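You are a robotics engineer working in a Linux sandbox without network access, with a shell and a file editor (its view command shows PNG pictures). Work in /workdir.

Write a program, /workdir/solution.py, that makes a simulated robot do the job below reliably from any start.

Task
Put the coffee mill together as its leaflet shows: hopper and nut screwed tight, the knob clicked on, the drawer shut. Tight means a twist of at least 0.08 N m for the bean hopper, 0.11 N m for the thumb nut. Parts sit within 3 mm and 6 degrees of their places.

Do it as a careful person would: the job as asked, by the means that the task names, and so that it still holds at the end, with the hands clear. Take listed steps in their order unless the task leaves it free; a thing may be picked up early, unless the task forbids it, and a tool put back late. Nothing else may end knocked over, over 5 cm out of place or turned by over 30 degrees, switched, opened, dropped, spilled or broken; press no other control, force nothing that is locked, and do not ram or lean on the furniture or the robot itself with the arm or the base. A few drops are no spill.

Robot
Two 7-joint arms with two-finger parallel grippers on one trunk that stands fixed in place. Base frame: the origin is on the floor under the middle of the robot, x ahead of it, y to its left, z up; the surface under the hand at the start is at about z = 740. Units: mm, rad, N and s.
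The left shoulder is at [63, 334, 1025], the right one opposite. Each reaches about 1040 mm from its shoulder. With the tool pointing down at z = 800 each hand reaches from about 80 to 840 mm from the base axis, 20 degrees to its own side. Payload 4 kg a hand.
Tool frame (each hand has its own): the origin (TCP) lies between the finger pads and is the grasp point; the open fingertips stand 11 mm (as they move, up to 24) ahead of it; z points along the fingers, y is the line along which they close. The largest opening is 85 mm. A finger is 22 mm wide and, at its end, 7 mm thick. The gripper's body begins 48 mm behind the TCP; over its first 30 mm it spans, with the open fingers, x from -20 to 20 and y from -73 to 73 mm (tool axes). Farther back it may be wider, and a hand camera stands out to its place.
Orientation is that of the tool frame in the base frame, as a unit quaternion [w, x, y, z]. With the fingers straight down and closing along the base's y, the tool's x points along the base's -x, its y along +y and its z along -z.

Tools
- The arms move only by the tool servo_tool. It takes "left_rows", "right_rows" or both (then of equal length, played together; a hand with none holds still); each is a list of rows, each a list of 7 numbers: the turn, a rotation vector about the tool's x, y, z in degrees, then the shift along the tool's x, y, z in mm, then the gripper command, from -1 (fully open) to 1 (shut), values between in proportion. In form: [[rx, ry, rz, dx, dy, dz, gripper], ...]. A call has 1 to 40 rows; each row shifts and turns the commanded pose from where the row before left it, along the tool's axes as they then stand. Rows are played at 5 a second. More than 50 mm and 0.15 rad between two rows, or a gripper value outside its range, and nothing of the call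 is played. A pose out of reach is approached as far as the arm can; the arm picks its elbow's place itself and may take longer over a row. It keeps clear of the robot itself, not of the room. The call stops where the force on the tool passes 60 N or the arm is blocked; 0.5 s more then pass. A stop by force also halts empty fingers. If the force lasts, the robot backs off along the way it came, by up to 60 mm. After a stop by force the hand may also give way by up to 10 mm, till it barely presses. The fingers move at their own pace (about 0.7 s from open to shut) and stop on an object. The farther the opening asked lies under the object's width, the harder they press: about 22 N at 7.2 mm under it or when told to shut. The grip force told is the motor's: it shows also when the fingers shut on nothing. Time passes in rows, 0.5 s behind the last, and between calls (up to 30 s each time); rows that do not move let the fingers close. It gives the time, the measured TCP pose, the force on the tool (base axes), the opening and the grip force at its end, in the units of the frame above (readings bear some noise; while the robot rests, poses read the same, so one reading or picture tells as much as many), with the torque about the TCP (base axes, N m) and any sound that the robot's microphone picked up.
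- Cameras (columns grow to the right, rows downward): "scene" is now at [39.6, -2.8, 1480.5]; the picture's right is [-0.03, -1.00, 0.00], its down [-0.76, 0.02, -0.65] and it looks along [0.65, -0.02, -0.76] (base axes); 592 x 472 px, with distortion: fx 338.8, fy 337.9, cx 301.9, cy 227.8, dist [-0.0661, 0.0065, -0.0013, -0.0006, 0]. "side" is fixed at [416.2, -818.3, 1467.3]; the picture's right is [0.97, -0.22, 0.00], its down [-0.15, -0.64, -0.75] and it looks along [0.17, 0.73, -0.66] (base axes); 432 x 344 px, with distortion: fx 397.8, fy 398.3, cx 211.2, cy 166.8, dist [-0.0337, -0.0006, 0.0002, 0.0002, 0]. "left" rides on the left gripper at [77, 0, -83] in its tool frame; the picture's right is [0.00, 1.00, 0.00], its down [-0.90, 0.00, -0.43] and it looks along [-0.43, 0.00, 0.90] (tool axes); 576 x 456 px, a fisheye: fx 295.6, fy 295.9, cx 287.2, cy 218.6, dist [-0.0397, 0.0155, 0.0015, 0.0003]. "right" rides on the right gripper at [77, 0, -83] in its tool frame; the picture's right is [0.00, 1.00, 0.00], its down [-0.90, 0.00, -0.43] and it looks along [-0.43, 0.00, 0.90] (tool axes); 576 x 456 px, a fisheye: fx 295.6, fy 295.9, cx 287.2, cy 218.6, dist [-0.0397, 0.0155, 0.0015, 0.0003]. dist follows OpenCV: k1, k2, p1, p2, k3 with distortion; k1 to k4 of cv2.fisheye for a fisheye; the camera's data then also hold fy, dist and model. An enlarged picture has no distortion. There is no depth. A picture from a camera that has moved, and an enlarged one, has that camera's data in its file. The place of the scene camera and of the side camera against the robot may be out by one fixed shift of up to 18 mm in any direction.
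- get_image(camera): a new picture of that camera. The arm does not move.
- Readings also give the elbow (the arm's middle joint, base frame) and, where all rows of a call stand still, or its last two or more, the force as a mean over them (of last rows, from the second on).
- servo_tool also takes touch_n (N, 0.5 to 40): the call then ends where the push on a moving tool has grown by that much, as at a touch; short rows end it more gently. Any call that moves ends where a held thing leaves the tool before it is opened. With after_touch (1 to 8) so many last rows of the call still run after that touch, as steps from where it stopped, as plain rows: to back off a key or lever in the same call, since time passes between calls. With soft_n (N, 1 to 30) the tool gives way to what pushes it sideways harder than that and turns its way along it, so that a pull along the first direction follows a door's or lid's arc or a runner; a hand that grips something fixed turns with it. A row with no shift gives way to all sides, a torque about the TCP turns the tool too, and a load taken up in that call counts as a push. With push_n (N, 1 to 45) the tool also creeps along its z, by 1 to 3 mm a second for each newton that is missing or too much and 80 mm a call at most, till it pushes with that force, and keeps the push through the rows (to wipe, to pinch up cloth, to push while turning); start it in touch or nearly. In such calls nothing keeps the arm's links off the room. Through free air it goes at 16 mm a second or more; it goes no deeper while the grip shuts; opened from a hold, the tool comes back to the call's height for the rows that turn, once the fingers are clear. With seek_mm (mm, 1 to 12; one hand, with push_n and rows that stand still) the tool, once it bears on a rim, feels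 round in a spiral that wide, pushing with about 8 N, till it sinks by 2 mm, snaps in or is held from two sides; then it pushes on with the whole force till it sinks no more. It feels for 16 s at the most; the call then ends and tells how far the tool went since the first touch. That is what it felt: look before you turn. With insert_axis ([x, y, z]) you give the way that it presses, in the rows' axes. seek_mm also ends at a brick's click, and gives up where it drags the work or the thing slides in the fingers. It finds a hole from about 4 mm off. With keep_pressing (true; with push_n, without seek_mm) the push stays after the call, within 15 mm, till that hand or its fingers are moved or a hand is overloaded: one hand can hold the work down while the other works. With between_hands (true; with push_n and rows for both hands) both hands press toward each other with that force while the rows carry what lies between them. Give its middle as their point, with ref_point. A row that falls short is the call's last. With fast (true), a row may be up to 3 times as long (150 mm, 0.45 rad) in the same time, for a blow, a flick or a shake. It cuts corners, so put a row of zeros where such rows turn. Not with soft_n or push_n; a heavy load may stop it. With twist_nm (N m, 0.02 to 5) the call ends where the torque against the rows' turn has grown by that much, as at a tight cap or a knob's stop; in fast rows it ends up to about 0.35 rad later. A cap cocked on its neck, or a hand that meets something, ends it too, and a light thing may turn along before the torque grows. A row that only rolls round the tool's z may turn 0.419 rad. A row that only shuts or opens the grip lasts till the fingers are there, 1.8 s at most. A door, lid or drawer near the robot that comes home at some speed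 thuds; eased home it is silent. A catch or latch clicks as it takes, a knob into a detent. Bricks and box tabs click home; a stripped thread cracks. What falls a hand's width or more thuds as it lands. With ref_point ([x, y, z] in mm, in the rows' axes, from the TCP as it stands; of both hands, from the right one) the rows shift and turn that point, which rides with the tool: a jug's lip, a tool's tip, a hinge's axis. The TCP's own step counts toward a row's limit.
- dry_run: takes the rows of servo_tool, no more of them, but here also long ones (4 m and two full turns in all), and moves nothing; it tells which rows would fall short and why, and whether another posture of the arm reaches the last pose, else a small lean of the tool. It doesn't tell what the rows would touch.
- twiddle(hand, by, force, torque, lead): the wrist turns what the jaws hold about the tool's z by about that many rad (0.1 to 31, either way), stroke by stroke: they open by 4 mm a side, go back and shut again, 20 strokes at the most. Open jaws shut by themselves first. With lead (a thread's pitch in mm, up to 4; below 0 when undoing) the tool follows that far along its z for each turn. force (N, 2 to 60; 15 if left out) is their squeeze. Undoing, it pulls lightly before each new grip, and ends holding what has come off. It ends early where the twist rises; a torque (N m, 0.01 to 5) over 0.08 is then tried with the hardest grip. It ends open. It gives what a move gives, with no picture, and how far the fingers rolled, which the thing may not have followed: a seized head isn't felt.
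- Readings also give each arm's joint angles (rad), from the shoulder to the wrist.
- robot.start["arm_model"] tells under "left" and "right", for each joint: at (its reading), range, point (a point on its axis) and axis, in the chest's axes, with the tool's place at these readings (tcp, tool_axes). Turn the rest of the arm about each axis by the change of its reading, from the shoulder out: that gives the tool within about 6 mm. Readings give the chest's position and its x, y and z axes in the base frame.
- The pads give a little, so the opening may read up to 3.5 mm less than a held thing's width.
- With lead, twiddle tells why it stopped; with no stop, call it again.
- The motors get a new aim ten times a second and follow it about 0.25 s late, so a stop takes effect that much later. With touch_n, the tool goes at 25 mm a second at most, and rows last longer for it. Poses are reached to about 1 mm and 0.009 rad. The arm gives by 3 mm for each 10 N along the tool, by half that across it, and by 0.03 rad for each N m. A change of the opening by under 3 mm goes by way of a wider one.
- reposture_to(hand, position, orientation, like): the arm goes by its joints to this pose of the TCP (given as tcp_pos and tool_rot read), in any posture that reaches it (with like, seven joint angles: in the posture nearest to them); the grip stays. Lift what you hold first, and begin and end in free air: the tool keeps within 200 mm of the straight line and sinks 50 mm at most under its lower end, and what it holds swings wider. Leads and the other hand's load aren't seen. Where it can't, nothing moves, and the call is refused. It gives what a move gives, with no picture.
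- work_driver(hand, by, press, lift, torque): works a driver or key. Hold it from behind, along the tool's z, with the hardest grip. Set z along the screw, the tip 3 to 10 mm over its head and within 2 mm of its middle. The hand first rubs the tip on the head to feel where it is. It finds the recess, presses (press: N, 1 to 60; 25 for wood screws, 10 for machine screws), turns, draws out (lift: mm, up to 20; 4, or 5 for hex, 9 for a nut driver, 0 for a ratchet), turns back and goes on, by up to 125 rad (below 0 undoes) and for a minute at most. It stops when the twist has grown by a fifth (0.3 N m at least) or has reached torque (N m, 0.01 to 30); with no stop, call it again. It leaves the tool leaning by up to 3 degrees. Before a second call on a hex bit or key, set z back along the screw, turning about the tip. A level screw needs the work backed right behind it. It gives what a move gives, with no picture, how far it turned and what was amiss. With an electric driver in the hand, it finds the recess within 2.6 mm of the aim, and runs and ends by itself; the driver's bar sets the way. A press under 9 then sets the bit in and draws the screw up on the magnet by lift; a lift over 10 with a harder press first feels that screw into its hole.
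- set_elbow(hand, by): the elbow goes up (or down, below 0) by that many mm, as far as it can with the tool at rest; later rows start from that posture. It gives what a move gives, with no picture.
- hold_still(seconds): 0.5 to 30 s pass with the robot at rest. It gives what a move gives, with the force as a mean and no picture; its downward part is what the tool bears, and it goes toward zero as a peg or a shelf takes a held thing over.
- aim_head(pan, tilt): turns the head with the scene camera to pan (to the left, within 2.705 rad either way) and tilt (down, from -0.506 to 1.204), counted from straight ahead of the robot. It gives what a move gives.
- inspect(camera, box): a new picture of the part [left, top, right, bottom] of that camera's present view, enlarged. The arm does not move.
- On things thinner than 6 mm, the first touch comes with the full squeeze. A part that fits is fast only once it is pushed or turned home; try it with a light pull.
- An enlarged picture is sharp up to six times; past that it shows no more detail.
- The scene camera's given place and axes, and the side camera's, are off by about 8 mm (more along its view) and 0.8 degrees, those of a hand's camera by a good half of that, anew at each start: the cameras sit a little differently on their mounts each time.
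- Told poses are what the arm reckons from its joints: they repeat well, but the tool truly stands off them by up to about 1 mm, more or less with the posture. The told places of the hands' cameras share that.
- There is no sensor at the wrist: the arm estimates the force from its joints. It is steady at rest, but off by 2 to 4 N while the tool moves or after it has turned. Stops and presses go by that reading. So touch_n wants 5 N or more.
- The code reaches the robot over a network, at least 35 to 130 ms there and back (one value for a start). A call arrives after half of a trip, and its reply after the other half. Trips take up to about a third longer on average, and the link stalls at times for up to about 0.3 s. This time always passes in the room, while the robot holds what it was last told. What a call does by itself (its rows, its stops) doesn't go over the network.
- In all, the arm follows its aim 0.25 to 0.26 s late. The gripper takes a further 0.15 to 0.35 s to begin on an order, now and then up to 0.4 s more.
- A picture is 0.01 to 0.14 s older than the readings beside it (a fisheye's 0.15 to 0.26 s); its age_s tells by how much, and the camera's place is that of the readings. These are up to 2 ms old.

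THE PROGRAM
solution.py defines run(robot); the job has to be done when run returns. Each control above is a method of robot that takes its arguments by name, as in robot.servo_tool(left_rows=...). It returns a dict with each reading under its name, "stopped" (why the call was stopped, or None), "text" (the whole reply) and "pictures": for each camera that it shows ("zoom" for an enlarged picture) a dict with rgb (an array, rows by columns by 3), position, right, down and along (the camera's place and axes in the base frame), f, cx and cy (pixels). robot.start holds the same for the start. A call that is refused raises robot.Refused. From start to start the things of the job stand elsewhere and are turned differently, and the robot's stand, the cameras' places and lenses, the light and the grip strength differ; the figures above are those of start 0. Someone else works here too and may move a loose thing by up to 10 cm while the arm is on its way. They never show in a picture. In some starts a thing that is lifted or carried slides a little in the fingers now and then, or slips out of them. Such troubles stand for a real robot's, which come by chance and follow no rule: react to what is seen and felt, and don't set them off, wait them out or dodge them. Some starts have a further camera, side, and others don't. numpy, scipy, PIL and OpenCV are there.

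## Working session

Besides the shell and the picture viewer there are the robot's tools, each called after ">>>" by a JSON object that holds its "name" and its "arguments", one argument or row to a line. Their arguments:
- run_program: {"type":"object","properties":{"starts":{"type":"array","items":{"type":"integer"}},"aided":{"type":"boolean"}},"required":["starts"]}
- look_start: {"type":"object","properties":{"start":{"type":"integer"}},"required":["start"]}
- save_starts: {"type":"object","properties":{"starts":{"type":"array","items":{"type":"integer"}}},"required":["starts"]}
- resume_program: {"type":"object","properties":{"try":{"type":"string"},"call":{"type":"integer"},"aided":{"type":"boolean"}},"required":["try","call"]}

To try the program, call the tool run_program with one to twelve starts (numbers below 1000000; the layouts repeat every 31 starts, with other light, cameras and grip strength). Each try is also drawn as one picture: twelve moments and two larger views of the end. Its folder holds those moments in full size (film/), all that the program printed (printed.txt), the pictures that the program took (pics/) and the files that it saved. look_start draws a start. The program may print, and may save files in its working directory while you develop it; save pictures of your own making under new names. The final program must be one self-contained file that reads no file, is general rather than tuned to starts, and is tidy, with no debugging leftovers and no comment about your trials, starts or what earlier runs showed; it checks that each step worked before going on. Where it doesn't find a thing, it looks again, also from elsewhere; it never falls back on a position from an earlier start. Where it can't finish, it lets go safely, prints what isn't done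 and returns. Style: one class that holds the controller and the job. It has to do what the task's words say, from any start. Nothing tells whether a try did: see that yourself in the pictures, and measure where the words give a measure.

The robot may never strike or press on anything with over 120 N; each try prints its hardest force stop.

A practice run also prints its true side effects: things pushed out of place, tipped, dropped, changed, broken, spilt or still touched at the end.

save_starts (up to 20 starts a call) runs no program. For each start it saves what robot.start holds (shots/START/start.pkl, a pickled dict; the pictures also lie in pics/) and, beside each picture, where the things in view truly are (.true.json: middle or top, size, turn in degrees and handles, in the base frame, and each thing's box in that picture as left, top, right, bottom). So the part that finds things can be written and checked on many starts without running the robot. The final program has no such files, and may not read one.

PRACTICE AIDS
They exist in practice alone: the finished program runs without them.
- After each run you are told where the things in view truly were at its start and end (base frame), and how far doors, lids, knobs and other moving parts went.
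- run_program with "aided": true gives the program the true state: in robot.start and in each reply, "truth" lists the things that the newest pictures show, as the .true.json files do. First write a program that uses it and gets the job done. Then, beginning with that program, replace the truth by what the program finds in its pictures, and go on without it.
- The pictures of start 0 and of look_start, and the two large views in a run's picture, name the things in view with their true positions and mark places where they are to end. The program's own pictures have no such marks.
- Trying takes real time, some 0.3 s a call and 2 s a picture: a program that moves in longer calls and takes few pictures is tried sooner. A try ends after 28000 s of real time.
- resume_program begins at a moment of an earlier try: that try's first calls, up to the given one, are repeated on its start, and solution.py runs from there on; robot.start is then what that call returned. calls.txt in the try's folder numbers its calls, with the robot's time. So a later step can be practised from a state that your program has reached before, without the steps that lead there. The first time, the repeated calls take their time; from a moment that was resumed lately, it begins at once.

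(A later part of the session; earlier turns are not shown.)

View /tmp/ends.png

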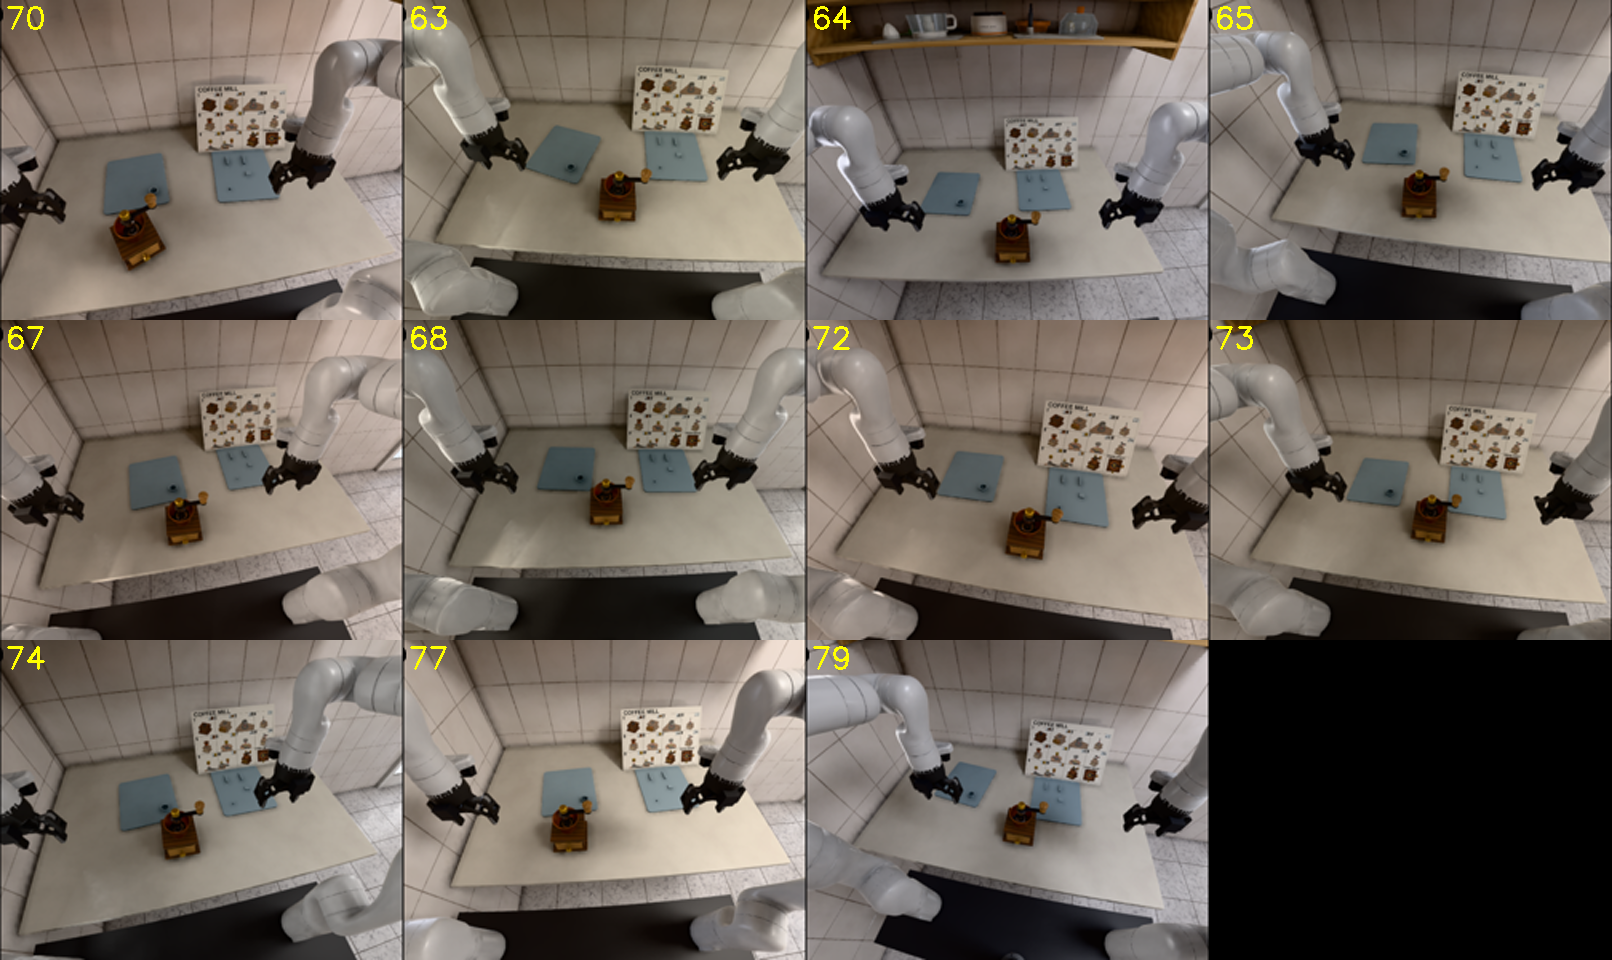

